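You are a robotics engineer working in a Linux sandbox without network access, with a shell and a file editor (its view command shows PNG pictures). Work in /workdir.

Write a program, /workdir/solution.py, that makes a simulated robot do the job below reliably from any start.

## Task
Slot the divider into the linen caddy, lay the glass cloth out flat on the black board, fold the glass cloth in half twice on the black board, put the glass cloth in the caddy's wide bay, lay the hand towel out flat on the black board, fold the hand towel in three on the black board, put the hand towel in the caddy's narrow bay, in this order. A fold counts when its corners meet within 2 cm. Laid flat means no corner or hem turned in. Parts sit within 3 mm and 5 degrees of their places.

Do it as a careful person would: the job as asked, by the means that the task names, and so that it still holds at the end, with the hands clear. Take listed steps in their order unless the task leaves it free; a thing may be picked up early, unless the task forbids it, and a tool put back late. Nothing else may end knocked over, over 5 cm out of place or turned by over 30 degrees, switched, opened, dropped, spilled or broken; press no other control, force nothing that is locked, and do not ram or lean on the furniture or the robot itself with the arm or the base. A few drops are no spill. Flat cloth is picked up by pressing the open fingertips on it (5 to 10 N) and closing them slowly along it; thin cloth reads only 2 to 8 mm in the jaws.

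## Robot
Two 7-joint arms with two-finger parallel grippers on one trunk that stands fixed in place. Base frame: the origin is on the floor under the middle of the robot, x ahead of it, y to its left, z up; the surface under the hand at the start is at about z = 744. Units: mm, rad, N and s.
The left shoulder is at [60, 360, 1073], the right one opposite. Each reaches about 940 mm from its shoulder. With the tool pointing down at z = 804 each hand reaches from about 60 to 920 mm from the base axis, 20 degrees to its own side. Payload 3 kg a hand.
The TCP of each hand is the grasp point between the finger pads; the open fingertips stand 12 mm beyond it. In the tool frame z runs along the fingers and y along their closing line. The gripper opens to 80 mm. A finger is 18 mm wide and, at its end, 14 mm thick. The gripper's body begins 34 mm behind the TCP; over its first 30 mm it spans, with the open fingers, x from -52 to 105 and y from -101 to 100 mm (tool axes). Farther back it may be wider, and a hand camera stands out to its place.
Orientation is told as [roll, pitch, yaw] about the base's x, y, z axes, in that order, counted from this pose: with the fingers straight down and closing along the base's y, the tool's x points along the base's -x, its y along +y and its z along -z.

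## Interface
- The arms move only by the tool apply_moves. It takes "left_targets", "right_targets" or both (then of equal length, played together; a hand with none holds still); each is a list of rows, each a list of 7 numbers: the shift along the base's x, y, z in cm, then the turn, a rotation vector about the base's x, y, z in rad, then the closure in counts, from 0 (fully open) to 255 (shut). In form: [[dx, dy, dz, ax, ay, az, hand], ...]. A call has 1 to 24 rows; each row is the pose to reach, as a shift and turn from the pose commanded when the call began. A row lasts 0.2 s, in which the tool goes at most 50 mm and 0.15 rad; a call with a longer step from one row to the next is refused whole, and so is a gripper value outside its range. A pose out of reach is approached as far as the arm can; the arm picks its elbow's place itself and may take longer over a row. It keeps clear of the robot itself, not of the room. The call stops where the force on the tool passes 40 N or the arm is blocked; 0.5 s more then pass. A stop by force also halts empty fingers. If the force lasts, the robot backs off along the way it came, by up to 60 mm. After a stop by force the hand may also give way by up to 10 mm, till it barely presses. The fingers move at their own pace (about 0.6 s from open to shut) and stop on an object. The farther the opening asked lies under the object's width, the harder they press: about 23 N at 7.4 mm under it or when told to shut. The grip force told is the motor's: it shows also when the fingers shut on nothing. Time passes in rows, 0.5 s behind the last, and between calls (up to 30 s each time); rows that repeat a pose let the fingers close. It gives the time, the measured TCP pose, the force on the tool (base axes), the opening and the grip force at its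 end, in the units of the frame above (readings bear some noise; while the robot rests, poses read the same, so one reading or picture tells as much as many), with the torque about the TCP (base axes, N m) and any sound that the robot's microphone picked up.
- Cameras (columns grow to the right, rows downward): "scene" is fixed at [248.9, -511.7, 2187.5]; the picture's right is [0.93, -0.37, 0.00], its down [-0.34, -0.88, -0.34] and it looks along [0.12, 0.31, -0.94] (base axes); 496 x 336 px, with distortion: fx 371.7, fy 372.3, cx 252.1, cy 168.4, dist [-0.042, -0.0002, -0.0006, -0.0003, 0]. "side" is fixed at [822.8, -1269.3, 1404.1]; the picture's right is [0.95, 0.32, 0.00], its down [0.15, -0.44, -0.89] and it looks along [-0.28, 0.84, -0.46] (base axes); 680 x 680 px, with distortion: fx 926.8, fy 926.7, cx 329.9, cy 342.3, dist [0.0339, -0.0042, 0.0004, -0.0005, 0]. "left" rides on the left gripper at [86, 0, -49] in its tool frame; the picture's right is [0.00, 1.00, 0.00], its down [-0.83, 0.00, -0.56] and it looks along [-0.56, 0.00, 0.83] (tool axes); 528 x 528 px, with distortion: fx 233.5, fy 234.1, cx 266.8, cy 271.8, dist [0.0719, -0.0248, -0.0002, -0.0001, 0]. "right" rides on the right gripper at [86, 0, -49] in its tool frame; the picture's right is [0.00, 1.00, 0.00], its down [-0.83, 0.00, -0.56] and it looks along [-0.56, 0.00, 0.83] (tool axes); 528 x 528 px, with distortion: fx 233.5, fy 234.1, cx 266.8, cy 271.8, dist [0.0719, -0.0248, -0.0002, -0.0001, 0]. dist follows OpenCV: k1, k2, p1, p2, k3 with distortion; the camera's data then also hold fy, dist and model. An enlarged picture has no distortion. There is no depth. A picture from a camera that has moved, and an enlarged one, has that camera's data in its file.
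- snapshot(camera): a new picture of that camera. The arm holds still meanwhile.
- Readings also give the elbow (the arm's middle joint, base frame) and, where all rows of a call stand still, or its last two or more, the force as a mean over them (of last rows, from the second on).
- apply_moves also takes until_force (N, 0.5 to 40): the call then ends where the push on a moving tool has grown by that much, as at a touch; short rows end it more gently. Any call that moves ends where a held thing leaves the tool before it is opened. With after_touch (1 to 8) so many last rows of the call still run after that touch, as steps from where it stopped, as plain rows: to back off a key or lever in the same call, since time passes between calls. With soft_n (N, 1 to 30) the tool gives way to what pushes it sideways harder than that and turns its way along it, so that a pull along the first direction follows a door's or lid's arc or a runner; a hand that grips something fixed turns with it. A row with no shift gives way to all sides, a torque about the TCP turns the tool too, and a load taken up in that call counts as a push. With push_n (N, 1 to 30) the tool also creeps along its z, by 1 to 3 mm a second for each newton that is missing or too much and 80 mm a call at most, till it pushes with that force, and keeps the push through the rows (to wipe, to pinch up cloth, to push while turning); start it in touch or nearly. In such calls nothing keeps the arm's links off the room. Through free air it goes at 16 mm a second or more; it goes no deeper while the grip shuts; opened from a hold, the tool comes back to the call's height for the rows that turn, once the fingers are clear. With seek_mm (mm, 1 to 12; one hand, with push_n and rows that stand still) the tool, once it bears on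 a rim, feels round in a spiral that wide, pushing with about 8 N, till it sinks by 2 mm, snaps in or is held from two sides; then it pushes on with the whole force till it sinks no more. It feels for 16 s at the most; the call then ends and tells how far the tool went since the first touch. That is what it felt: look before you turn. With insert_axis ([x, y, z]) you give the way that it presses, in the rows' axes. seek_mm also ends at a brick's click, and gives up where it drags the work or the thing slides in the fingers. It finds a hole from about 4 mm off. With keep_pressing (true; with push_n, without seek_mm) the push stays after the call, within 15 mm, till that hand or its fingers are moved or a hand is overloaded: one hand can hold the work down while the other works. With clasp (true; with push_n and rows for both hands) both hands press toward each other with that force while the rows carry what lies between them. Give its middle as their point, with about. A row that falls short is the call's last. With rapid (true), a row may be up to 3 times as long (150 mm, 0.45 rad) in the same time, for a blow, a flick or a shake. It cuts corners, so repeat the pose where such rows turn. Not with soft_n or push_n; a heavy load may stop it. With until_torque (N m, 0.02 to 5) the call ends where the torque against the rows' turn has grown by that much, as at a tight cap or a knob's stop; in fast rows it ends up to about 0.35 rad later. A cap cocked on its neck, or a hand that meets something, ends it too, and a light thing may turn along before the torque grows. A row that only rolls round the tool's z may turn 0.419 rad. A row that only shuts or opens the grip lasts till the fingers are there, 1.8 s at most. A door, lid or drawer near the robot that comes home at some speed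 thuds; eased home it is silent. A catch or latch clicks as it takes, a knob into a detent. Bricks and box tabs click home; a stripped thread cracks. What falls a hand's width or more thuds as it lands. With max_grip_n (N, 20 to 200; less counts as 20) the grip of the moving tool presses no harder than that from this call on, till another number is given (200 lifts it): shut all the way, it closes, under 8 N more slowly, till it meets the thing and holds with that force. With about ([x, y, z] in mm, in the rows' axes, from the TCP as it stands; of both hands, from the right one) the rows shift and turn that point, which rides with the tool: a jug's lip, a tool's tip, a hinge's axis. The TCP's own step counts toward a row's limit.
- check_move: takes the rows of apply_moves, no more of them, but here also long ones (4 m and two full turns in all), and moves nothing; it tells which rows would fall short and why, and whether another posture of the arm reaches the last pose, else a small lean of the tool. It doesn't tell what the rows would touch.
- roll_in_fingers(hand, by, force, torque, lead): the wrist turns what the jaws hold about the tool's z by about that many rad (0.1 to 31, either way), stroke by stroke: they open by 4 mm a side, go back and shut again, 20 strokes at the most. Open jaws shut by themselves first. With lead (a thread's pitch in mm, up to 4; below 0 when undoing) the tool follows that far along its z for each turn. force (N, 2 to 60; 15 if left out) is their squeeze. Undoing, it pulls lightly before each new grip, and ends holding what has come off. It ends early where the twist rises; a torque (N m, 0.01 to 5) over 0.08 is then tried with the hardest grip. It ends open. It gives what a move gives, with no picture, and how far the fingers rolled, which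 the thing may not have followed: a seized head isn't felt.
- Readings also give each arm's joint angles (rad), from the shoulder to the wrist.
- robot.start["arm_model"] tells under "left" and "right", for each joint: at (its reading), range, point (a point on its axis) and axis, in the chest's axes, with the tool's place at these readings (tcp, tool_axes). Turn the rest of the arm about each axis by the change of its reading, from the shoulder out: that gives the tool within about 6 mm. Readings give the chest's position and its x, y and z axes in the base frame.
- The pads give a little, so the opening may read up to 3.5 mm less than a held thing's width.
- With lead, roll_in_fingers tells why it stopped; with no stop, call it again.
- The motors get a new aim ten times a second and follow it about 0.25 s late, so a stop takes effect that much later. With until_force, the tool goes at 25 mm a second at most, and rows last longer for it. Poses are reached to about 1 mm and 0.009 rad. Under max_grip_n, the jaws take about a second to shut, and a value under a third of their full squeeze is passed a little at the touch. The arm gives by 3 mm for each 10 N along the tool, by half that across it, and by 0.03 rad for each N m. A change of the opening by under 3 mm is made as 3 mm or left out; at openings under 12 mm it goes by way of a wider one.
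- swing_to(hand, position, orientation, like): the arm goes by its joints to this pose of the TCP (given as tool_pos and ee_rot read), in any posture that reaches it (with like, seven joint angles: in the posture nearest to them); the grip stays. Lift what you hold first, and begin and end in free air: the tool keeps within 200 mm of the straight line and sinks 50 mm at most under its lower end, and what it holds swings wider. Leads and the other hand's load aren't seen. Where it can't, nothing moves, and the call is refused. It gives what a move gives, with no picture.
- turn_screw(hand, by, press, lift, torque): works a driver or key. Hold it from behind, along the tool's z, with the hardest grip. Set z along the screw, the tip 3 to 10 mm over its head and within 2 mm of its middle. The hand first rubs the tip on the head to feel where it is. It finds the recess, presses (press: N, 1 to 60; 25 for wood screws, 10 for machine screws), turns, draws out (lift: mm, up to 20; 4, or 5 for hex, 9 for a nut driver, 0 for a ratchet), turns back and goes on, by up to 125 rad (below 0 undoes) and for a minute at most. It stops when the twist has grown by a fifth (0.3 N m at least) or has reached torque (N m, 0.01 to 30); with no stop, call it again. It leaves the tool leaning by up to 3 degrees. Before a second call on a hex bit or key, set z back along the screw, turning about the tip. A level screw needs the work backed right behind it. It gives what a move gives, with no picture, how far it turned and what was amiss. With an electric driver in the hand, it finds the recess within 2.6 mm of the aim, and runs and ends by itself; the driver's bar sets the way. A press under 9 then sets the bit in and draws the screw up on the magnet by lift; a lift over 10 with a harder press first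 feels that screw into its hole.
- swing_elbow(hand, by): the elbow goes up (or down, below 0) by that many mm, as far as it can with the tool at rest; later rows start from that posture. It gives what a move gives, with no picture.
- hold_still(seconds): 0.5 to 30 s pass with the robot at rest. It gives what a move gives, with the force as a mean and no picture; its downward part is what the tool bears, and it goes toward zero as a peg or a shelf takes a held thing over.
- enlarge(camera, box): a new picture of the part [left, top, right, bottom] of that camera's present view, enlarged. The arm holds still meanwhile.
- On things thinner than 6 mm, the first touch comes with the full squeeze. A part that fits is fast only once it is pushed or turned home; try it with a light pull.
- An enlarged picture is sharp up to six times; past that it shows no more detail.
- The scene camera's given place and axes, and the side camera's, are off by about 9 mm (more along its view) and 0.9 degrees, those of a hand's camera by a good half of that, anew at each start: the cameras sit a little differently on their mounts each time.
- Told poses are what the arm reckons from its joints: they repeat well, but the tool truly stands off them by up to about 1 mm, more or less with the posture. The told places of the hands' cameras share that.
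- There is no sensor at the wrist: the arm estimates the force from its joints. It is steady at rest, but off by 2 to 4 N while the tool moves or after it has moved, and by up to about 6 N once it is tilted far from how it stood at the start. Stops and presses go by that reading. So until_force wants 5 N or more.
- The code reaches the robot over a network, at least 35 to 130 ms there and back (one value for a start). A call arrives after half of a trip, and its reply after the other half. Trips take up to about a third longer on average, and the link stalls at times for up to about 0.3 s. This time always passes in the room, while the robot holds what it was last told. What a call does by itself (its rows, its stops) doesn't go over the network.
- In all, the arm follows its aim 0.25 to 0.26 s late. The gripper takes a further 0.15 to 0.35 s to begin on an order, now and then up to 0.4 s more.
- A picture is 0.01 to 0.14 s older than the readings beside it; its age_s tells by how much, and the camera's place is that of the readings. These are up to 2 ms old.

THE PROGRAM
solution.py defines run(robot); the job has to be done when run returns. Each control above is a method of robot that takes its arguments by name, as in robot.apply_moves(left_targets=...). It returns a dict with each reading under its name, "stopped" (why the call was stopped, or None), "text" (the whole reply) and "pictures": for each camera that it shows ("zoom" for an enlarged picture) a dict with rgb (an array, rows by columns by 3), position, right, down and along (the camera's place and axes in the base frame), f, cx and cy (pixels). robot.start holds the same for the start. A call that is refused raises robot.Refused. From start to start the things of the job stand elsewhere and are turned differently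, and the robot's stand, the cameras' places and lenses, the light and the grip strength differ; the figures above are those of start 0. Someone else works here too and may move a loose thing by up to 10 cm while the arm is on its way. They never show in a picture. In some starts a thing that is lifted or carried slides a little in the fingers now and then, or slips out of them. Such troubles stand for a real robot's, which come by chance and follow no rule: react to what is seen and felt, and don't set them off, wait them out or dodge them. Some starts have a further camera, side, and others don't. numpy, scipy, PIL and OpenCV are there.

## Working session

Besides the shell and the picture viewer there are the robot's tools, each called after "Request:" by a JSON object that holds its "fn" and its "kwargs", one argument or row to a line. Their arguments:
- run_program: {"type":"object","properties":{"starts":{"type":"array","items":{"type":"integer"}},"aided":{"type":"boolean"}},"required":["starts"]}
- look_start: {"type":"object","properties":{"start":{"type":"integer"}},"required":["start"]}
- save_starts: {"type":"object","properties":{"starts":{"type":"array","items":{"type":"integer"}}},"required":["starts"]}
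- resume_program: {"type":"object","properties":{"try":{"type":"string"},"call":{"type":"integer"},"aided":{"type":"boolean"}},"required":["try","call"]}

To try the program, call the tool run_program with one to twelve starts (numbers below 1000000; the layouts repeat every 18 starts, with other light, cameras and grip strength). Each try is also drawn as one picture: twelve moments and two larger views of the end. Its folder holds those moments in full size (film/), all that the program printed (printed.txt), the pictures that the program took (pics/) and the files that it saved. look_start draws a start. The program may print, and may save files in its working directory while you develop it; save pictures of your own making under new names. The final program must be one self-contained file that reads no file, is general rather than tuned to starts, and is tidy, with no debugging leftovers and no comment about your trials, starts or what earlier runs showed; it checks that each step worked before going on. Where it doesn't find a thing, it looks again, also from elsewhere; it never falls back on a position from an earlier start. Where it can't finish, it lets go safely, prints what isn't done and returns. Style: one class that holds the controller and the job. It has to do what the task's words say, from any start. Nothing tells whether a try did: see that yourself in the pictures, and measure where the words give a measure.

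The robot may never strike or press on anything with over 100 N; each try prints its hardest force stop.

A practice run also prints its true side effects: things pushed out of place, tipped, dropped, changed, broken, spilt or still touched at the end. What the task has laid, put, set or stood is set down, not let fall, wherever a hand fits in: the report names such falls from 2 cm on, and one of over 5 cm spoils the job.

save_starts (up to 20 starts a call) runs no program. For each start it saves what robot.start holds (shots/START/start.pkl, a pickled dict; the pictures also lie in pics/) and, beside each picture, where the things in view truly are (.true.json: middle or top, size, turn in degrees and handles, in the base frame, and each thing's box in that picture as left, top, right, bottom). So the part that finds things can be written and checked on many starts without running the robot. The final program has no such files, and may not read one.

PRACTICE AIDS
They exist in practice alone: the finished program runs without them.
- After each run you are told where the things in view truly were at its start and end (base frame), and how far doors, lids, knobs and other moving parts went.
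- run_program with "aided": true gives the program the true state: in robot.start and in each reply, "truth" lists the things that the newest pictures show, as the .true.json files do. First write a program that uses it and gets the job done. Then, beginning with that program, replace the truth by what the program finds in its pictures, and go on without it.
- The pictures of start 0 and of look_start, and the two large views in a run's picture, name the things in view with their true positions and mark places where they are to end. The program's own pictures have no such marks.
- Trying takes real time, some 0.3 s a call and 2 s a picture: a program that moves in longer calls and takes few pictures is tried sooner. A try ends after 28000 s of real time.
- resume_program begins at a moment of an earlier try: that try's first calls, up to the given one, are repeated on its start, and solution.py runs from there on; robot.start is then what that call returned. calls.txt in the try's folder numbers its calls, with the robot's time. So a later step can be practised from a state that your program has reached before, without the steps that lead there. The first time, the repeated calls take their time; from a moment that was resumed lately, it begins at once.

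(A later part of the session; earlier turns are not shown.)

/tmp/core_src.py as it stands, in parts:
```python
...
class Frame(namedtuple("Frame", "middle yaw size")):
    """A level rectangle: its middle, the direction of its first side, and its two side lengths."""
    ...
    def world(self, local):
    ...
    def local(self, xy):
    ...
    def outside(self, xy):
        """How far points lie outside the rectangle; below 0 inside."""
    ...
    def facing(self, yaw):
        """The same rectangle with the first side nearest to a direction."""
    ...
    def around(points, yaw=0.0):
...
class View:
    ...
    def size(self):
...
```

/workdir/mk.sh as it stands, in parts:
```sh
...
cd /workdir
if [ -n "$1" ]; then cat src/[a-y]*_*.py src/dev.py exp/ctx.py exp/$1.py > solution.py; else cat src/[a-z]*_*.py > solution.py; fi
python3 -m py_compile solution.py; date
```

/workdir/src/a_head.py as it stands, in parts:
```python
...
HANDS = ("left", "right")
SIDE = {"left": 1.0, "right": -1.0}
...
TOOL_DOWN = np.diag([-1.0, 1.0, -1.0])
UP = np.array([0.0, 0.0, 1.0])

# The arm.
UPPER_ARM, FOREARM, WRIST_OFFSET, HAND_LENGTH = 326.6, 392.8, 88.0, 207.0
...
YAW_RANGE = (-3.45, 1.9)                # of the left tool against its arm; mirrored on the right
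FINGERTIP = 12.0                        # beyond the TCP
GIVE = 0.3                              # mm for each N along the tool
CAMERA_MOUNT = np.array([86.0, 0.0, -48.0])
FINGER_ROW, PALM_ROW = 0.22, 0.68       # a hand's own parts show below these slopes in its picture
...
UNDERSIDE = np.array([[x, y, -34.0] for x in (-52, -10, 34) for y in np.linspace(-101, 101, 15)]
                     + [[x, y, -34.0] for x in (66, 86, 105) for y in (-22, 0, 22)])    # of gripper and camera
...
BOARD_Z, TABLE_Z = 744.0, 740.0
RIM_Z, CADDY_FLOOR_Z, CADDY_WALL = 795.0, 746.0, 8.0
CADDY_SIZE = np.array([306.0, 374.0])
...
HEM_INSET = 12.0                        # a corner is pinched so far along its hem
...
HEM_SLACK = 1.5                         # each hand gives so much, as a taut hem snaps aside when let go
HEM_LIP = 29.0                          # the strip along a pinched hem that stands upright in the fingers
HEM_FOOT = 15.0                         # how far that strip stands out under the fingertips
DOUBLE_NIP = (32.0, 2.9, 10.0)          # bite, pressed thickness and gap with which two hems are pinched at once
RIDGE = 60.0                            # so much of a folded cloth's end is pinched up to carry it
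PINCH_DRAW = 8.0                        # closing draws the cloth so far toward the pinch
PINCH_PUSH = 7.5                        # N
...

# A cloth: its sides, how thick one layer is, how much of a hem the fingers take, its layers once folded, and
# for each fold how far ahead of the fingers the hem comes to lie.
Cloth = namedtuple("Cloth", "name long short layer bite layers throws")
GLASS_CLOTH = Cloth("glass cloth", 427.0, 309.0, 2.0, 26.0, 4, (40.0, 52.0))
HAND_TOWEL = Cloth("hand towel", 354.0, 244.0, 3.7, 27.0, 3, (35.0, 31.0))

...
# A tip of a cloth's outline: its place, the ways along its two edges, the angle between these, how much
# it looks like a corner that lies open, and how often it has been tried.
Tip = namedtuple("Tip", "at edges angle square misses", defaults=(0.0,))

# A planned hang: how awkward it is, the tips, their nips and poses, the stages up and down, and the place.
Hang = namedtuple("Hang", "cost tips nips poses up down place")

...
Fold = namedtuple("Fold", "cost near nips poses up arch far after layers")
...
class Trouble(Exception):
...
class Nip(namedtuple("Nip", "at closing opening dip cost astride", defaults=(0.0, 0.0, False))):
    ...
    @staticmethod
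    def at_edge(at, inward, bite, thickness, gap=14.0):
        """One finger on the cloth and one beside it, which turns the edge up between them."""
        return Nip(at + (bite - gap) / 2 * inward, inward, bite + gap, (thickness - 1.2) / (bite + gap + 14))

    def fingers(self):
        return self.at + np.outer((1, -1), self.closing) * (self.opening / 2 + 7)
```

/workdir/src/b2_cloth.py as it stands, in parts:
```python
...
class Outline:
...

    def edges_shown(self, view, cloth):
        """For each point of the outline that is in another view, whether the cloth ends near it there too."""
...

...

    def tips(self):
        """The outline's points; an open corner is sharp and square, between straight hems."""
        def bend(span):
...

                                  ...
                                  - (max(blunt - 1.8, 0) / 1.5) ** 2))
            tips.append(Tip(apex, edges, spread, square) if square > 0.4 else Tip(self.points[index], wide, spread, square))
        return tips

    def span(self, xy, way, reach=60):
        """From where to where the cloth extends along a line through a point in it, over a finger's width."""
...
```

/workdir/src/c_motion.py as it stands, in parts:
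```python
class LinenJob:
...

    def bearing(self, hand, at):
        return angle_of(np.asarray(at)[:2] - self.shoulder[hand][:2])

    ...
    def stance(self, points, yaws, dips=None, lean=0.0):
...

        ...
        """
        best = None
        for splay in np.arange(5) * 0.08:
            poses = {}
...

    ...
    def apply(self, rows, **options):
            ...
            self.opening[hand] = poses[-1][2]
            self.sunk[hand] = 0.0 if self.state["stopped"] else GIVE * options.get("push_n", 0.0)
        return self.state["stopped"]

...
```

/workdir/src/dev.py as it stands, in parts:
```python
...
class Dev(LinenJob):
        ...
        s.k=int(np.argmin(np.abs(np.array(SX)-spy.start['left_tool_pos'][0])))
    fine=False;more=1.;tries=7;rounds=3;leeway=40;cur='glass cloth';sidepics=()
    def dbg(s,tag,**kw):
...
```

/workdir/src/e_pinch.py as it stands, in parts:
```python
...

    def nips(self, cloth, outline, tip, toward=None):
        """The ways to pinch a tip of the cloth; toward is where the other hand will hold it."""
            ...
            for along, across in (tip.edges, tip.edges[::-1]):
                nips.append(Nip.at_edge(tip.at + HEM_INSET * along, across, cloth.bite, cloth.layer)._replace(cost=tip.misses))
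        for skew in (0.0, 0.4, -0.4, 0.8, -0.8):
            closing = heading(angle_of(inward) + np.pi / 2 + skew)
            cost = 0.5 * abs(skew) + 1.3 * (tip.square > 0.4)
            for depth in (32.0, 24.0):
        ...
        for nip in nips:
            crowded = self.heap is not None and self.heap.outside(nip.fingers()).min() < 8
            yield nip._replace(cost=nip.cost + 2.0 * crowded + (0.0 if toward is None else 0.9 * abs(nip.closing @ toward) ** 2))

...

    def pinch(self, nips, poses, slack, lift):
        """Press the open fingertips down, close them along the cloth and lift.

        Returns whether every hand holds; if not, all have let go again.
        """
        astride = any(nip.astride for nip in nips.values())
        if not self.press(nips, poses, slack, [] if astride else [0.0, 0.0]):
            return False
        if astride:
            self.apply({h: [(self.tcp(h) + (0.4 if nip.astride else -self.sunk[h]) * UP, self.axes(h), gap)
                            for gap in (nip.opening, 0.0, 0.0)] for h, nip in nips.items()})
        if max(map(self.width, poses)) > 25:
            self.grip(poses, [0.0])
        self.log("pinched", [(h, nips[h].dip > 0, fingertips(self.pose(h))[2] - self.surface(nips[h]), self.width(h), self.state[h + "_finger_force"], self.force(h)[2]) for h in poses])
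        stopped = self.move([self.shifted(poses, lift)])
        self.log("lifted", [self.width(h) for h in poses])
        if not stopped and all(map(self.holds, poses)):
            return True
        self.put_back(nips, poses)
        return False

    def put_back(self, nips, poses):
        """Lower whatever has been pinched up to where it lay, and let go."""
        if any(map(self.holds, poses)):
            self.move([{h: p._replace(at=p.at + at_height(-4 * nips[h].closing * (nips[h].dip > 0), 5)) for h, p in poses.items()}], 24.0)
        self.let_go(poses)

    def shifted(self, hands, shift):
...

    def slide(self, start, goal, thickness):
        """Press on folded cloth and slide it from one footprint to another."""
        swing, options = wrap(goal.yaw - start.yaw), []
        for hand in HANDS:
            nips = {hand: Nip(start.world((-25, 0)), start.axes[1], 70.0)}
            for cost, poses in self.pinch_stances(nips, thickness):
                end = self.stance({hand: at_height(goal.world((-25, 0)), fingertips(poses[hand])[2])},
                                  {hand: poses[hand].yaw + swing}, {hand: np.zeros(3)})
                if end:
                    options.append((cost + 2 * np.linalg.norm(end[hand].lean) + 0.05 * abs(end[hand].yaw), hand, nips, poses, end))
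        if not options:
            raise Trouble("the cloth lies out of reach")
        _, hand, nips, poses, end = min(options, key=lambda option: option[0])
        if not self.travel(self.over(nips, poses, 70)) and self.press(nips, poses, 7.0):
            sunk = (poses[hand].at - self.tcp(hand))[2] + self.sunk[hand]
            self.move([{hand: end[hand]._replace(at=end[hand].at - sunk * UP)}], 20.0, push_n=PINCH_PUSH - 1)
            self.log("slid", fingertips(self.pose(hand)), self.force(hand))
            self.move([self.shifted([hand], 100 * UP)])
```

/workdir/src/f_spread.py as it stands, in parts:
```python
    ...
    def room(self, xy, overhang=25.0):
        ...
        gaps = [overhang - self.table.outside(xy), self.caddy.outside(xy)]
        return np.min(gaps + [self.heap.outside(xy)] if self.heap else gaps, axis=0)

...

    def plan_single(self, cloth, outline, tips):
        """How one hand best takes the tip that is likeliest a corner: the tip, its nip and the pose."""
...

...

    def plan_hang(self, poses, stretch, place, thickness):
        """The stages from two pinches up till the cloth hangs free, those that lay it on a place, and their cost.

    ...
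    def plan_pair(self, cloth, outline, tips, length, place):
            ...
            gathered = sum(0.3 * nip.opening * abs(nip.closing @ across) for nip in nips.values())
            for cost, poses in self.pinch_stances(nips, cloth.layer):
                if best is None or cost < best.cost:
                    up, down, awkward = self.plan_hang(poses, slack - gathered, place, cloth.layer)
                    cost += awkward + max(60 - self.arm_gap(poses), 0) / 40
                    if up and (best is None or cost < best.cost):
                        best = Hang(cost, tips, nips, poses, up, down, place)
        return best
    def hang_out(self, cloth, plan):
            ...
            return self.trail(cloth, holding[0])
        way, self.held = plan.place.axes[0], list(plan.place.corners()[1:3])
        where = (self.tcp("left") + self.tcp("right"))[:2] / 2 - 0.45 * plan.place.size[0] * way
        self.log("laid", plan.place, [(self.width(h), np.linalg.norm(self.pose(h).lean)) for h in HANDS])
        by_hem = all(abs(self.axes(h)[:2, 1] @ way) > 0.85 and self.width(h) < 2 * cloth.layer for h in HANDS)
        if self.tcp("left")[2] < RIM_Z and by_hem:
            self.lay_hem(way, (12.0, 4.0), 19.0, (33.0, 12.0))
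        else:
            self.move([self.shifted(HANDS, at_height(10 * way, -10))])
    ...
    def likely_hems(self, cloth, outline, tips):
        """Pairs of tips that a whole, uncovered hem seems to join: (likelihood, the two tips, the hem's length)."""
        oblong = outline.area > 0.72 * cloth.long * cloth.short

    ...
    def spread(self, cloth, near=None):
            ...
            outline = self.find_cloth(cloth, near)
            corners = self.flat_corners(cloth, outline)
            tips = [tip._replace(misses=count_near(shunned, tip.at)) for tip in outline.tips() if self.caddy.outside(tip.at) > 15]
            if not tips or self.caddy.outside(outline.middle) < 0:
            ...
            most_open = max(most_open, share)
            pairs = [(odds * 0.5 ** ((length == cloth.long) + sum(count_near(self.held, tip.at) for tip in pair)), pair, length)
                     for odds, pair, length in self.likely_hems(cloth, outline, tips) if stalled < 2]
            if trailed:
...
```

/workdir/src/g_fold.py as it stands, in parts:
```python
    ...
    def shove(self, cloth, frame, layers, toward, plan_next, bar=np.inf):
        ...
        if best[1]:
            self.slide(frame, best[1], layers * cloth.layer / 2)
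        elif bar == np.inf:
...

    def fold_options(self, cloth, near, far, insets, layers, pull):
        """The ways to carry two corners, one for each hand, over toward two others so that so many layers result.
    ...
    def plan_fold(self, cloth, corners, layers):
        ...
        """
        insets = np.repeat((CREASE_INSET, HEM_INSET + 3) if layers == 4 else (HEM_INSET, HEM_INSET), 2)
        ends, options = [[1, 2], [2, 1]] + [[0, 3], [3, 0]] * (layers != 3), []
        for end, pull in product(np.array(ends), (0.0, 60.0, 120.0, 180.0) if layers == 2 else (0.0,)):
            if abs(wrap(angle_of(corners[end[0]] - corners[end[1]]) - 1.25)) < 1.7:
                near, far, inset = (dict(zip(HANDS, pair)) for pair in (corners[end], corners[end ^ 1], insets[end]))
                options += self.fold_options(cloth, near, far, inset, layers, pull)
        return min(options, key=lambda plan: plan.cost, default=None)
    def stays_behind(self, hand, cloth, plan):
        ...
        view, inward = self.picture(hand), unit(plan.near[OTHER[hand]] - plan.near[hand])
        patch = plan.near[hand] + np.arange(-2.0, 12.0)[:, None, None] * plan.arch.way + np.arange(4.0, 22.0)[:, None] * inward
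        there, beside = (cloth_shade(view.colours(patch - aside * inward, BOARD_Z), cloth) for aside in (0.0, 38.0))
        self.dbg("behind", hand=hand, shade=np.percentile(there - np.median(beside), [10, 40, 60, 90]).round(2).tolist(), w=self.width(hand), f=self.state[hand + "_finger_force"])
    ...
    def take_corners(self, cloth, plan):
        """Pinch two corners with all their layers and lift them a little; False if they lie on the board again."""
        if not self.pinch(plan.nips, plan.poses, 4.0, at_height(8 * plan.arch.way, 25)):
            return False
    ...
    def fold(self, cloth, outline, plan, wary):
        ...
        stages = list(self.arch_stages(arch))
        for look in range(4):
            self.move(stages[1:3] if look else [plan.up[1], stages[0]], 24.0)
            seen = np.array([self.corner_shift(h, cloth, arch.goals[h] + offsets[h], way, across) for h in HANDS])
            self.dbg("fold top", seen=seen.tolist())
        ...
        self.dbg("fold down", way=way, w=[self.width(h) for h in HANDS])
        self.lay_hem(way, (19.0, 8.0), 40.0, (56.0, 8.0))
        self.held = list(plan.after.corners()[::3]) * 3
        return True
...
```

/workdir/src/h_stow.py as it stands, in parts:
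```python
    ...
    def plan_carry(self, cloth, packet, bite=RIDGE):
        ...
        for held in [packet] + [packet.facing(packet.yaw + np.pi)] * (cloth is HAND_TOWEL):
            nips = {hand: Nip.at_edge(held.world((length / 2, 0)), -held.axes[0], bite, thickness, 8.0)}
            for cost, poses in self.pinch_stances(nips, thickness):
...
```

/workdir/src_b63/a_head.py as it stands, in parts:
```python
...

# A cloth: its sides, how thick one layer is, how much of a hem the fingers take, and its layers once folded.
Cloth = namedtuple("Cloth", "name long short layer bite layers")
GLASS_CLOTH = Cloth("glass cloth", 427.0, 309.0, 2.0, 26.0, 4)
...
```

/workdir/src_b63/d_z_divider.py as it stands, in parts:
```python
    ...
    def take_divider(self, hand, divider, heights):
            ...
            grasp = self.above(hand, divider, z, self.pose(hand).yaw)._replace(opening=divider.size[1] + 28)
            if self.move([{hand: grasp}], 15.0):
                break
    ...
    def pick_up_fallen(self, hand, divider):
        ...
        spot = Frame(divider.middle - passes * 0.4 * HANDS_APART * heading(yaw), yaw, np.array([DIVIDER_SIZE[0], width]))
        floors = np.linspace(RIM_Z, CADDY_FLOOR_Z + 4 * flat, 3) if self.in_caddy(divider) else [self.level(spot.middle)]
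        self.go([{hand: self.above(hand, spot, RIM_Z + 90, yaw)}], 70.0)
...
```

View /workdir/view/a.png

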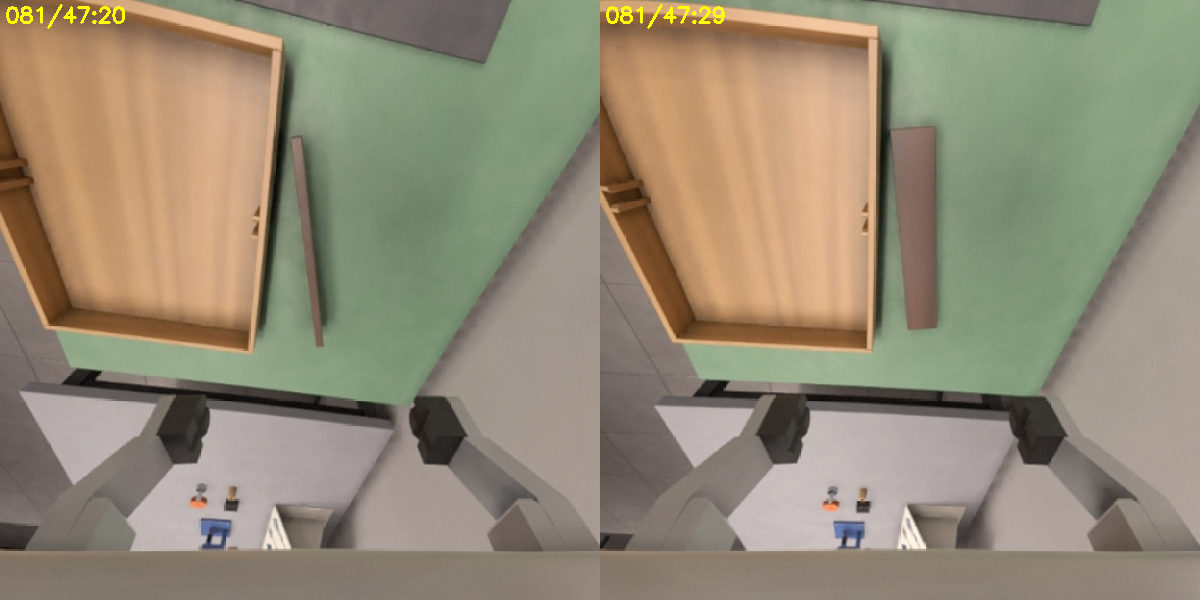

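```bash
cd /workdir; cp -r src src_b82; cat sub.py; cat exp/e20.py; cat v.sh mk.sh; cat > /tmp/p.py <<'E'
from sub import *
A,C,E,F,G,H,D,B='src/a_head.py','src/c_motion.py','src/e_pinch.py','src/f_spread.py','src/g_fold.py','src/h_stow.py','src/d_z_divider.py','src/b2_cloth.py'
sub(A,'''DOUBLE_NIP = (32.0, 2.9, 10.0)          # bite, pressed thickness and gap with which two hems are pinched at once
''','''HEM_THROW = 31.0                        # how far ahead of the fingers it comes to lie when it is stroked over
DOUBLE_BITE = 38.0                      # so much is taken of two hems at once
SKIM = 0.45                             # the finger beside a hem passes so high over the board
''')
sub(A,'''# A cloth: its sides, how thick one layer is, how much of a hem the fingers take, its layers once folded, and
# for each fold how far ahead of the fingers the hem comes to lie.
Cloth = namedtuple("Cloth", "name long short layer bite layers throws")''','''# A cloth: its sides, how thick one layer is, how much of a hem the fingers take, and its layers once folded.
Cloth = namedtuple("Cloth", "name long short layer bite layers")''')
sub(A,', (40.0, 52.0))',')');sub(A,', (35.0, 31.0))',')')
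sub(A,'''# it looks like a corner that lies open, and how often it has been tried.
Tip = namedtuple("Tip", "at edges angle square misses", defaults=(0.0,))''','''# it looks like a corner that lies open, how much is missing of such a corner, and how often it has been tried.
Tip = namedtuple("Tip", "at edges angle square blunt misses", defaults=(0.0, 0.0))''')
sub(A,'''# A planned hang: how awkward it is, the tips, their nips and poses, the stages up and down, and the place.
Hang = namedtuple("Hang", "cost tips nips poses up down place")''','''# A planned hang: how awkward it is, the tips, their nips and poses, the stages up and down, the place with its
# first side toward the held hem, and whether the cloth is turned over.
Hang = namedtuple("Hang", "cost tips nips poses up down place flips")''')
sub(A,'FINGERTIP = 12.0                        # beyond the TCP\n','FINGERTIP = 12.0                        # beyond the TCP\nFINGER = 14.0                           # thick\n')
sub(A,'thickness, gap=14.0):','thickness, gap=9.0):')
sub(A,'(thickness - 1.2) / (bite + gap + 14))','(thickness + 1) / (bite + gap + FINGER))')
sub(A,'(self.opening / 2 + 7)','(self.opening + FINGER) / 2')
sub(C,'''0.0 if self.state["stopped"] else GIVE * options.get("push_n", 0.0)''','''GIVE * max(self.push(hand), 0) * ("push_n" in options and not self.state["stopped"])''')
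sub(C,'''    def bearing(self''','''    def push(self, hand):
        return -self.force(hand) @ self.axes(hand)[:, 2]

    def bearing(self''')
rep(C,'grip','''    def in_place(self, hand, openings, lean=np.zeros(3)):
        """Rows in which a hand stays where it is, but for leaning further and working its fingers."""
        return [(self.tcp(hand) + self.sunk[hand] * self.axes(hand)[:, 2], turn(lean) @ self.axes(hand), gap) for gap in openings]

    def grip(self, hands, openings, **options):
        return self.apply({hand: self.in_place(hand, openings) for hand in hands}, **options)
''')
sub(E,'''                nips.append(Nip.at_edge(tip.at + HEM_INSET * along, across, cloth.bite, cloth.layer)._replace(cost=tip.misses))''',
'''                nip = Nip.at_edge(tip.at + (HEM_INSET + tip.blunt) * along, across, cloth.bite + 5 * tip.misses, cloth.layer)
                nips.append(nip._replace(cost=0.7 * tip.misses))''')
sub(E,"1.3 * (tip.square > 0.4)","2.0 * (tip.square > 0.4)")
sub(E,'''            crowded = self.heap is not None and self.heap.outside(nip.fingers()).min() < 8
            yield nip._replace(cost=nip.cost + 2.0 * crowded + (0.0 if toward is None else 0.9 * abs(nip.closing @ toward) ** 2))''',
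'''            crowded = self.heap is not None and self.heap.outside(nip.fingers()).min() < 25
            stepped = self.board.outside(nip.fingers()).prod() < 0
            yield nip._replace(cost=nip.cost + 8.0 * crowded + 1.2 * stepped + 0.7 * (nip.closing @ toward) ** 2)''')
sub(E,"tip, toward=None):","tip, toward=(0.0, 0.0)):")
rep(E,'press','''    def bear(self, hands, rows=3):
        """Let the fingertips sink till they press on something."""
        for _ in range(5):
            if min(map(self.push, hands)) > 4.5 and min(self.sunk[h] for h in hands) > 0:
                return
            self.apply({h: self.in_place(h, [self.opening[h]] * rows) for h in hands}, push_n=PINCH_PUSH)

    def press(self, nips, poses, slack):
        """Press the open fingertips down, from slack mm over the poses on.

        False if the hands haven't got there; two hands then keep farther apart the next time.
        """
        if self.move([self.over(nips, poses, slack + 12), self.over(nips, poses, slack)], 30.0) == "fell short":
            self.arm_room += 12.0 * (len(poses) > 1)
            self.log("PRESS FELL SHORT", self.arm_room, self.state["text"][:200])
            self.move([self.shifted(poses, 100 * UP)])
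            return False
        self.bear(poses, int(4 + slack / 3))
        return True

    def skimming_tilts(self, nips):
        """Feel how thick the hems are; returns by how much each hand must dip for its finger behind to skim the board."""
        def dip(hand):
            return self.axes(hand)[2, 1] * np.sign(self.axes(hand)[:2, 1] @ nips[hand].closing)

        def level(hand, ahead):
            return fingertips(self.pose(hand))[2] + ahead * dip(hand)

        floors = {h: level(h, -nip.opening / 2 - FINGER) for h, nip in nips.items() if nip.dip}
        if floors:
            self.apply({h: self.in_place(h, [nips[h].opening] * 3, lean_toward((0.2 * nips[h].dip - dip(h)) * nips[h].closing))
                        for h in floors}, push_n=PINCH_PUSH)
            self.bear(floors)
        steps = {h: level(h, nips[h].opening / 2) - floor for h, floor in floors.items()}
        self.log("felt", {h: (round(floors[h] - self.surface(nips[h]), 1), round(steps[h], 1)) for h in steps})
        return {h: (step - SKIM) / (nips[h].opening + FINGER) - dip(h) for h, step in steps.items()}
''')
rep(E,'pinch','''    def pinch(self, nips, poses, slack, lift):
        """Press the open fingertips down, close them along the cloth and lift.

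        Fingers that stand on the bare board are eased off it, as they would jam.
        Returns whether every hand holds; if not, all have let go again.
        """
        if not self.press(nips, poses, slack):
            return False
        tilts = self.skimming_tilts(nips)
        eased = {h: [(self.tcp(h) + 0.8 * UP, self.axes(h), gap) for gap in [nip.opening] * 2 + [0.0] * 2]
                 for h, nip in nips.items() if nip.astride}
        if eased:
            self.apply(eased)
        pressed = {h: self.in_place(h, [nip.opening] * 2 + [0.0] * 2, lean_toward(tilts.get(h, 0.0) * nip.closing))
                   for h, nip in nips.items() if not nip.astride}
        if pressed:
            self.apply(pressed, push_n=PINCH_PUSH)
        if max(map(self.width, poses)) > 20:
            self.grip(poses, [0.0])
        self.log("pinched", [(h, nips[h].dip > 0, fingertips(self.pose(h))[2] - self.surface(nips[h]), self.width(h), self.state[h + "_finger_force"], self.force(h)[2]) for h in poses])
        stopped = self.move([self.shifted(poses, lift)])
        self.log("lifted", [self.width(h) for h in poses])
        if not stopped and all(map(self.holds, poses)):
            return True
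        self.put_back(nips, poses)
        return False
''')
rep(E,'slide','''    def slide(self, start, goal, thickness):
        """Press on a thing, the fingers along its second side, and slide it from one footprint to another."""
        swing, options = wrap(goal.yaw - start.yaw), []
        for hand in HANDS:
            nips = {hand: Nip(start.middle, start.axes[1], 70.0)}
            for cost, poses in self.pinch_stances(nips, thickness):
                end = self.stance({hand: at_height(goal.middle, fingertips(poses[hand])[2])},
                                  {hand: poses[hand].yaw + swing}, {hand: np.zeros(3)})
                if end:
                    options.append((cost + 2 * np.linalg.norm(end[hand].lean) + 0.05 * abs(end[hand].yaw), hand, nips, poses, end))
        if not options:
            raise Trouble("what has to be slid lies out of reach")
        _, hand, nips, poses, end = min(options, key=lambda option: option[0])
        if not self.travel(self.over(nips, poses, 70)) and self.press(nips, poses, 7.0):
            sunk = (poses[hand].at - self.tcp(hand))[2] + self.sunk[hand]
            self.move([{hand: end[hand]._replace(at=end[hand].at - sunk * UP)}], 20.0, push_n=PINCH_PUSH - 1)
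            self.log("slid", fingertips(self.pose(hand)), self.force(hand))
            self.move([self.shifted([hand], 100 * UP)])
''')
sub(G,"self.slide(frame, best[1], layers * cloth.layer / 2)","self.slide(*(f._replace(middle=f.world((-25, 0))) for f in (frame, best[1])), layers * cloth.layer / 2)")
sub(H,"-held.axes[0], bite, thickness, 8.0)}","-held.axes[0], bite, thickness + 1, 8.0)}")
sub(B,'''    def tips(self):
        """The outline's points; an open corner is sharp and square, between straight hems."""''','''    def tips(self, oblong):
        """The outline's points; an open corner is square, between straight hems, and but in an oblong outline sharp."""''')
sub(B,'''            tips.append(Tip(apex, edges, spread, square) if square > 0.4 else Tip(self.points[index], wide, spread, square))''',
'''            tips.append(Tip(apex, edges, spread, square) if square > 0.4 else Tip(self.points[index], wide, spread, square))
            apex, edges, angle, blunt = self.wedge(index, 90)
            if oblong and square <= 0.4 and blunt < 18 and abs(angle - np.pi / 2) < 0.4:
                tips[-1] = Tip(apex, edges, angle, 0.8 - blunt / 50, max(np.linalg.norm(self.points - apex, axis=1).min() - 3, 0))''')
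# hangs
sub(F,"[self.heap.outside(xy)] if","[self.heap.outside(xy) - 30] if")
rep(F,'plan_hang','''    def plan_hang(self, poses, stretch, place, low):
        """The stages from two pinches up till the cloth hangs free, those that lay it on a place, and their cost.

        It is laid along the place's first side, and dragged a little as it touches, which turns its lowest hem out.
        The fingertips end so low over the board.
        """
        first = {h: fingertips(poses[h])[:2] for h in HANDS}
        centre, across = (first["left"] + first["right"]) / 2, first["left"] - first["right"]
        swing = wrap(wrap(place.yaw, np.pi) + np.pi / 2 - angle_of(across))
        drop, end = place.size[0] - HEM_LIP, place.size[0] / 2 - HEM_LIP

        def stage(middle, z, share=1.0):
            half = (np.linalg.norm(across) + share * stretch) / 2 * heading(angle_of(across) + share * swing)
            return self.held_stance({h: at_height(middle + SIDE[h] * half, BOARD_Z + z) for h in HANDS},
                                    {h: poses[h].yaw + share * swing for h in HANDS})

        for drag in (100.0, 75.0, 50.0, 30.0, 10.0):
            touch = end - drop - drag - 10
            start = place.world([(touch - 25, side * place.size[1] / 2) for side in (1, -1)])
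            if (start[:, 0].min() > 215 and all(np.linalg.norm(xy - self.shoulder[h][:2]) > 240 for h, xy in product(HANDS, start))
                    and stage(start.mean(axis=0), drop + 30) and stage(place.world((touch, 0)), drop)):
                break
        up = [stage(centre + share * (start.mean(axis=0) - centre), rise * (drop + 30), share)
              for share, rise in ((0.0, 0.25), (0.15, 0.65), (0.4, 0.9), (0.7, 1.0), (1.0, 1.0))]
        down = [stage(place.world((x, 0)), z)
                for x, z in ((touch, drop), (touch + 45 + drag, drop - 45), (end - 40, low + 28), (end, low))]
        if not all(up + down):
            return None, None, np.inf
        wrung = max(abs(poses[h].yaw + swing - last[h].yaw) for h in HANDS for last in down)
        return up, down, 1.5 * wrung + 0.3 * abs(swing) + (100 - drag) / 200
''')
sub(F,'''            for cost, poses in self.pinch_stances(nips, cloth.layer):
                if best is None or cost < best.cost:
                    up, down, awkward = self.plan_hang(poses, slack - gathered, place, cloth.layer)
                    cost += awkward + max(60 - self.arm_gap(poses), 0) / 40
                    if up and (best is None or cost < best.cost):
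                        best = Hang(cost, tips, nips, poses, up, down, place)''',
'''            ahead = (outline.middle - tips[0].at) @ normal_of(across) < 0
            lays = [(place, ahead or not oblong)] + [(place.facing(place.yaw + np.pi), False)] * int(ahead and oblong)
            for (cost, poses), (lay, flips) in product(self.pinch_stances(nips, cloth.layer), lays):
                cost += self.flipcost * (flips and oblong) + max(60 - self.arm_gap(poses), 0) / 40
                if best is None or cost < best.cost:
                    up, down, awkward = self.plan_hang(poses, slack - gathered, lay, (HEM_FOOT if flips else 4) + 0.7 * cloth.layer)
                    if up and (best is None or cost + awkward < best.cost):
                        best = Hang(cost + awkward, tips, nips, poses, up, down, lay, flips)''')
sub(F,'''        best = None
        for nips, across in sorted(choices''','''        best, oblong = None, outline.is_oblong(cloth)
        for nips, across in sorted(choices''')
sub(B,'''    def edges_shown(''','''    def is_oblong(self, cloth):
        return self.area > 0.74 * cloth.long * cloth.short

    def edges_shown(''')
sub(F,"oblong = outline.area > 0.72 * cloth.long * cloth.short","oblong = outline.is_oblong(cloth)")
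sub(F,'''        way, self.held = plan.place.axes[0], list(plan.place.corners()[1:3])
''','''        way, again = plan.place.axes[0], min(count_near(self.held, tip.at) for tip in plan.tips)
        self.held = list(plan.place.corners()[1:3]) * (1 + again)
''')
sub(F,'''        by_hem = all(abs(self.axes(h)[:2, 1] @ way) > 0.85 and self.width(h) < 2 * cloth.layer for h in HANDS)
        if self.tcp("left")[2] < RIM_Z and by_hem:
            self.lay_hem(way, (12.0, 4.0), 19.0, (33.0, 12.0))
''','''        if self.tcp("left")[2] > RIM_Z or not plan.flips:
            self.set_down(HANDS)
        elif all(abs(self.axes(h)[:2, 1] @ way) > 0.7 for h in HANDS):
            self.lay_hem(way, (12.0, 4.0), 19.0, (33.0, 12.0))
''')
sub(F,"for tip in outline.tips() if self.caddy.outside(tip.at) > 15]","for tip in outline.tips(outline.is_oblong(cloth))\n                    if self.caddy.outside(tip.at) > 15]")
sub(F,'''            pairs = [(odds * 0.5 ** ((length == cloth.long) + sum(count_near(self.held, tip.at) for tip in pair)), pair, length)
''','''            stale, lengthy = (0.35, 0.15) if outline.is_oblong(cloth) else (0.5, 0.5)
            pairs = [(odds * lengthy ** (length == cloth.long) * stale ** sum(count_near(self.held, tip.at) for tip in pair), pair, length)
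''')
sub(F,'''            corners = self.flat_corners(cloth, outline)
''','''            if self.heap and attempt % 3 == 0 and self.clear_heap():
                continue
            corners = self.flat_corners(cloth, outline)
''')
sub(F,'''    def plan_single(''','''    def clear_heap(self):
        """Slide the waiting cloth to the left if it lies on the board; True if so."""
        overlap = self.board.size[1] / 2 - self.board.local(self.heap.world(self.heap.size / 2 * ROUND))[:, 1].min()
        if overlap > 25:
            start = self.heap._replace(yaw=self.bearing("left", self.heap.middle))
            self.slide(start, start._replace(middle=start.middle + (overlap + 90) * self.board.axes[1]), 12.0)
        return overlap > 25

    def plan_single(''')
sub(A,'''UP = np.array([0.0, 0.0, 1.0])
''','''UP = np.array([0.0, 0.0, 1.0])
ROUND = np.array([[np.cos(k * np.pi / 8), np.sin(k * np.pi / 8)] for k in range(16)])
''')
# folds
rep(G,'fold_options','''    def fold_options(self, cloth, near, far, insets, layers, shift):
        """The ways to bring two corners, one for each hand, toward two others so that so many layers result.

        The cloth is lifted whole and its free end laid down where the held one lay, or by a shift further in;
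        the hands lay the lower part and come back with the upper. The held hem thus keeps its upper side up
        and drops flat when it is let go. Only the last of three parts is turned over where it lies.
        """
        held, short_of = layers // 2, (cloth.long / 3 + 3) * (cloth.layers - layers == 1)
        span, across = np.mean([far[h] - near[h] for h in HANDS], axis=0), unit(near["left"] - near["right"])
        length, bite, z = np.linalg.norm(span), (cloth.bite, DOUBLE_BITE)[held - 1], loft(cloth, layers)
        rise, drop = (length - short_of) / 2 - bite - 2, length - bite
        if layers == 3:
            inward = way = unit(span)
            far, throw, z = {h: far[h] - PINCH_DRAW * way for h in HANDS}, HEM_THROW, z + HEM_FOOT
            lifts = (34.0, 48.0), (0.7 * rise, z + 0.85 * rise)
        else:
            inward = unit(span - (span @ across) * across)
            way, far, throw = -inward, {h: near[h] + shift * inward for h in HANDS}, bite + 2 * held - 3
            lifts = ((34.0, 48.0), (0.25 * drop, 0.6 * drop), (shift, 0.92 * drop), (shift - 70, drop + 20), (shift - 60, drop - 3),
                     (shift + 65, drop - 45), (shift + drop - rise - 35, rise + 40))
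        after = Frame.around([at - back * way for at in far.values() for back in (0, (length + short_of) / 2)], angle_of(way))
        nips = {h: Nip.at_edge(near[h] - SIDE[h] * insets[h] * across, inward, bite, held * cloth.layer, 7.0) for h in HANDS}
        runs = {h: (far[h] - nips[h].at) @ way - short_of - throw for h in HANDS}
        goals = {h: at_height(nips[h].at + runs[h] * way - SIDE[h] * HEM_SLACK * across, BOARD_Z + z) for h in HANDS}
        for cost, poses in self.pinch_stances(nips, held * cloth.layer):
            yaws = {h: poses[h].yaw for h in HANDS}
            arch = Arch(goals, way, rise, yaws, 0.3 * (short_of > 0))
            beyond = self.stance({h: goals[h] + (at_height(60 * way, -8.0) if layers == 3 else at_height(25 * way, 0.0)) for h in HANDS}, yaws)
            up = beyond and [self.stance({h: at_height(nips[h].at + ahead * inward, BOARD_Z + height) for h in HANDS}, yaws)
                             for ahead, height in lifts]
            if beyond and all(up) and all(self.arch_stages(arch)):
                cost += sum(0.2 * SIDE[h] * heading(yaws[h]) @ across + 0.2 + 2 * np.linalg.norm(beyond[h].lean) for h in HANDS)
                cost += max(60 - min(self.arm_gap(poses), self.arm_gap(beyond)), 0) / 40
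                cost += max(self.board.outside(after.corners()).max() + 45, 0) / 100
                yield Fold(cost, near, nips, poses, up, arch, far, after, layers)
''')
sub(G,'''for end, pull in product(np.array(ends), (0.0, 60.0, 120.0, 180.0) if layers == 2 else (0.0,)):''','''for end, shift in product(np.array(ends), (0.0,) if layers == 3 else (0.0, 45.0, 90.0)):''')
sub(G,"inset, layers, pull)","inset, layers, shift)")
sub(G,"HEM_INSET + 3)","HEM_INSET + 8)")
sub(G,'''        patch = plan.near[hand] + np.arange(-2.0, 12.0)[:, None, None] * plan.arch.way + np.arange(4.0, 22.0)[:, None] * inward''','''        patch = plan.near[hand] + np.arange(-4.0, 8.0)[:, None, None] * plan.nips[hand].closing + np.arange(32.0, 52.0)[:, None] * inward''')
sub(G,"for aside in (0.0, 38.0))","for aside in (0.0, 66.0))")
sub(G,"at_height(8 * plan.arch.way, 25)",'at_height(8 * plan.nips["left"].closing, 25)')
sub(G,'''        for look in range(4):
            self.move(stages[1:3] if look else [plan.up[1], stages[0]], 24.0)
''','''        self.move(plan.up[1:4], 34.0)
        self.dbg("taut")
        for look in range(4):
            if not all(map(self.holds, HANDS)) or self.move(stages[1:3] if look else plan.up[4:] + stages[:1], 24.0):
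                raise Trouble("the %s has slipped or caught" % cloth.name)
''')
sub(G,'''        self.lay_hem(way, (19.0, 8.0), 40.0, (56.0, 8.0))
''','''        if plan.layers == 3:
            self.lay_hem(way, (19.0, 8.0), 40.0, (56.0, 8.0))
        else:
            self.let_go(HANDS, opening=76.0)
''')
# divider
sub(D,'''        floors = np.linspace(''','''        away = self.caddy.axes[np.argmax(np.abs(self.caddy.local(divider.middle)) - CADDY_SIZE / 2)]
        away = away * np.sign(away @ (divider.middle - self.caddy.middle))
        crowding = 12 - self.caddy.outside(spot.world(UNDERSIDE[:, :2] * (-1, 1))).min()
        if passes and crowding > 0:
            start = divider._replace(yaw=divider.yaw + np.pi / 2)
            self.slide(start, start._replace(middle=start.middle + (crowding + 8) * away), height)
            return hand
        floors = np.linspace(''')
sub(D,'''            if self.move([{hand: grasp}], 15.0):''','''            if self.move([{hand: grasp}], 15.0, until_force=15.0):''')
sub('src/dev.py',"fine=False;","fine=False;flipcost=.8;")
E
python3 /tmp/p.py; python3 t14.py
```

```text
def sub(f,a,b,n=1):
    s=open(f).read();assert a in s,(f,a);open(f,'w').write(s.replace(a,b) if n==0 else s.replace(a,b,n))
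def rep(f,name,new):
    """replace a def (method or function) by name"""
    import re
    s=open(f).read();m=re.search(r'^( *)def %s\(.*?(?=^\1(?:def |@|# ---|class )|^(?:def|class|#) |\Z)'%name,s,re.S|re.M);assert m,(f,name)
    tail=re.search(r'\n*\Z',m.group(0)).group(0)
    open(f,'w').write(s[:m.start()]+(new.strip('\n')+tail if new.strip() else '')+s[m.end():])
VAR=10
class Exp(Dev):
    sidepics=();tries=1;rounds=1;leeway=80;fine=False
    def stow(s,c,p): s.measure(c,p.facing(p.yaw+np.pi/2),c.layers)
    def main(s):
        s.restore();c=(GLASS_CLOTH,HAND_TOWEL)[VAR//10];s.cur=c.name
        if VAR//10: s.heap=None
        s.put_away(c,[])
#!/bin/bash
sed -i "s/^VAR=.*/VAR=$2/" exp/$1.py; ./mk.sh $1
#!/bin/bash
# mk.sh exp  -> dev build ; mk.sh -> final
cd /workdir
if [ -n "$1" ]; then cat src/[a-y]*_*.py src/dev.py exp/ctx.py exp/$1.py > solution.py; else cat src/[a-z]*_*.py > solution.py; fi
python3 -m py_compile solution.py; date
(525, 28)
  g [0 0]0.05 0.1 0.1 0.1 -0.0 [61  3]0.05 (-) shove0.9 2nd 0.9 [  5 -17]2.49 gap53 lean[0.12 0.12] carry 0.1 carry 0.1 13.1s
  h [0 0]0.05 0.0 -0.0 0.0 0.0 [58  2]0.05 (0.0) 2nd 0.0 [6 0]-3.09 gap96 lean[0.1 0.1] carry 0.2 carry 0.2 0.7s
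(675, -22)
  g [-25  20]0.00 0.4 0.4 0.0 0.0 [-86  19]-3.14 (1.6) shove0.9 2nd 0.9 [-31  -1]2.44 gap53 lean[0.12 0.12] carry 0.1 carry 0.1 11.2s
  h [-55   0]0.05 0.0 0.2 0.0 0.0 [-68   0]-3.09 (0.0) 2nd 0.0 [-16   1]0.05 gap95 lean[0.1 0.1] carry 0.2 carry 0.2 0.5s
(625, -272)
  g [-20  30]0.05 0.4 0.4 0.0 0.1 [-81  26]-3.09 (1.2) shove0.3 2nd 0.9 [-86  37]1.91 gap53 lean[0.12 0.12] carry 0.1 carry 0.1 13.6s
  h [-25  15]0.45 0.9 1.2 0.9 1.0 [-53   1]0.45 (1.1) 2nd 1.1 [-99 -21]-2.69 gap55 lean[0.13 0.13] carry 0.2 carry 0.2 1.5s
(525, -222)
  g [5 5]0.10 0.1 0.1 0.7 0.1 [21  6]0.10 (1.3) shove0.3 2nd 0.9 [-17  34]1.96 gap53 lean[0.12 0.12] carry 0.1 carry 0.1 10.7s
  h [ 0 30]0.05 0.1 0.2 0.0 0.0 [58 32]0.05 (-0.0) 2nd -0.0 [ 6 30]-3.09 gap71 lean[0.1 0.1] carry 0.2 carry 0.2 0.6s
(575, -22)
  g [0 0]0.05 0.1 1.2 0.1 0.0 [61  3]0.05 (-) shove0.9 2nd 0.9 [-66  29]2.49 gap53 lean[0.12 0.12] carry 0.1 carry 0.1 12.4s
  h [0 0]0.05 0.0 0.0 0.0 0.0 [58  2]0.05 (0.0) 2nd 0.0 [6 0]-3.09 gap94 lean[0.1 0.1] carry 0.2 carry 0.2 0.8s
(625, 28)
  g [-25 -19]0.00 0.0 -- 0.4 0.1 [ 81 -20]0.00 (-) shove0.9 2nd 0.9 [-31 -15]2.44 gap53 lean[0.12 0.12] carry 0.1 carry 0.1 12.2s
  h [-30 -10]0.05 0.0 0.2 0.0 0.0 [28 -7]0.05 (0.0) 2nd 0.0 [-23  -9]-3.09 gap94 lean[0.1 0.1] carry 0.2 carry 0.2 0.6s
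(575, -322)
  g [-5 15]0.15 0.2 1.8 0.3 0.2 [-66   5]-2.99 (0.9) 2nd 0.9 [-70  37]1.72 gap49 lean[0.12 0.12] carry 0.0 carry 0.0 11.9s
  h [-25  15]0.40 1.0 1.3 1.1 1.0 [-54   2]0.40 (1.2) 2nd 1.2 [-101  -17]-2.74 gap52 lean[0.13 0.13] carry 0.2 carry 0.2 1.8s
(525, -72)
  g [5 0]0.05 0.1 0.1 0.1 0.0 [66  3]0.05 (2.7) shove0.6 2nd 0.9 [  2 -10]2.20 gap53 lean[0.12 0.12] carry 0.1 carry 0.1 12.0s
  h [0 0]0.05 0.0 0.0 0.0 0.0 [58  2]0.05 (0.0) 2nd 0.0 [6 0]-3.09 gap92 lean[0.1 0.1] carry 0.2 carry 0.2 0.6s
(525, -372)
  g [-5 15]0.15 0.2 2.4 0.4 0.4 [-66   5]-2.99 (0.9) 2nd 0.9 [-70  37]1.72 gap53 lean[0.12 0.12] carry 0.0 carry 0.0 13.4s
  h [-25  15]0.40 1.1 1.3 1.0 1.2 [-54   2]0.40 (1.3) 2nd 1.3 [-101  -17]-2.74 gap46 lean[0.13 0.13] carry 0.2 carry 0.2 2.1s
(625, -222)
  g [-20  30]0.05 0.4 0.4 0.0 0.1 [-81  26]-3.09 (1.5) shove0.6 2nd 0.9 [-43 -10]2.20 gap53 lean[0.12 0.12] carry 0.1 carry 0.1 9.4s
  h [-55  60]0.05 0.4 0.1 0.0 0.1 [-68  59]-3.09 (0.1) 2nd 0.1 [-16  61]0.05 gap85 lean[0.1 0.1] carry 0.2 carry 0.2 0.6s
(525, -272)
  g [ 0 10]0.15 0.1 0.1 0.7 0.2 [16 12]0.15 (1.3) shove0.3 2nd 0.9 [ 0 -8]2.01 gap53 lean[0.12 0.12] carry 0.1 carry 0.1 12.8s
  h [-10  45]0.10 0.2 0.6 0.3 0.1 [-41  41]0.10 (0.1) 2nd 0.1 [-92  36]-3.04 gap60 lean[0.1 0.1] carry 0.2 carry 0.2 1.1s
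```

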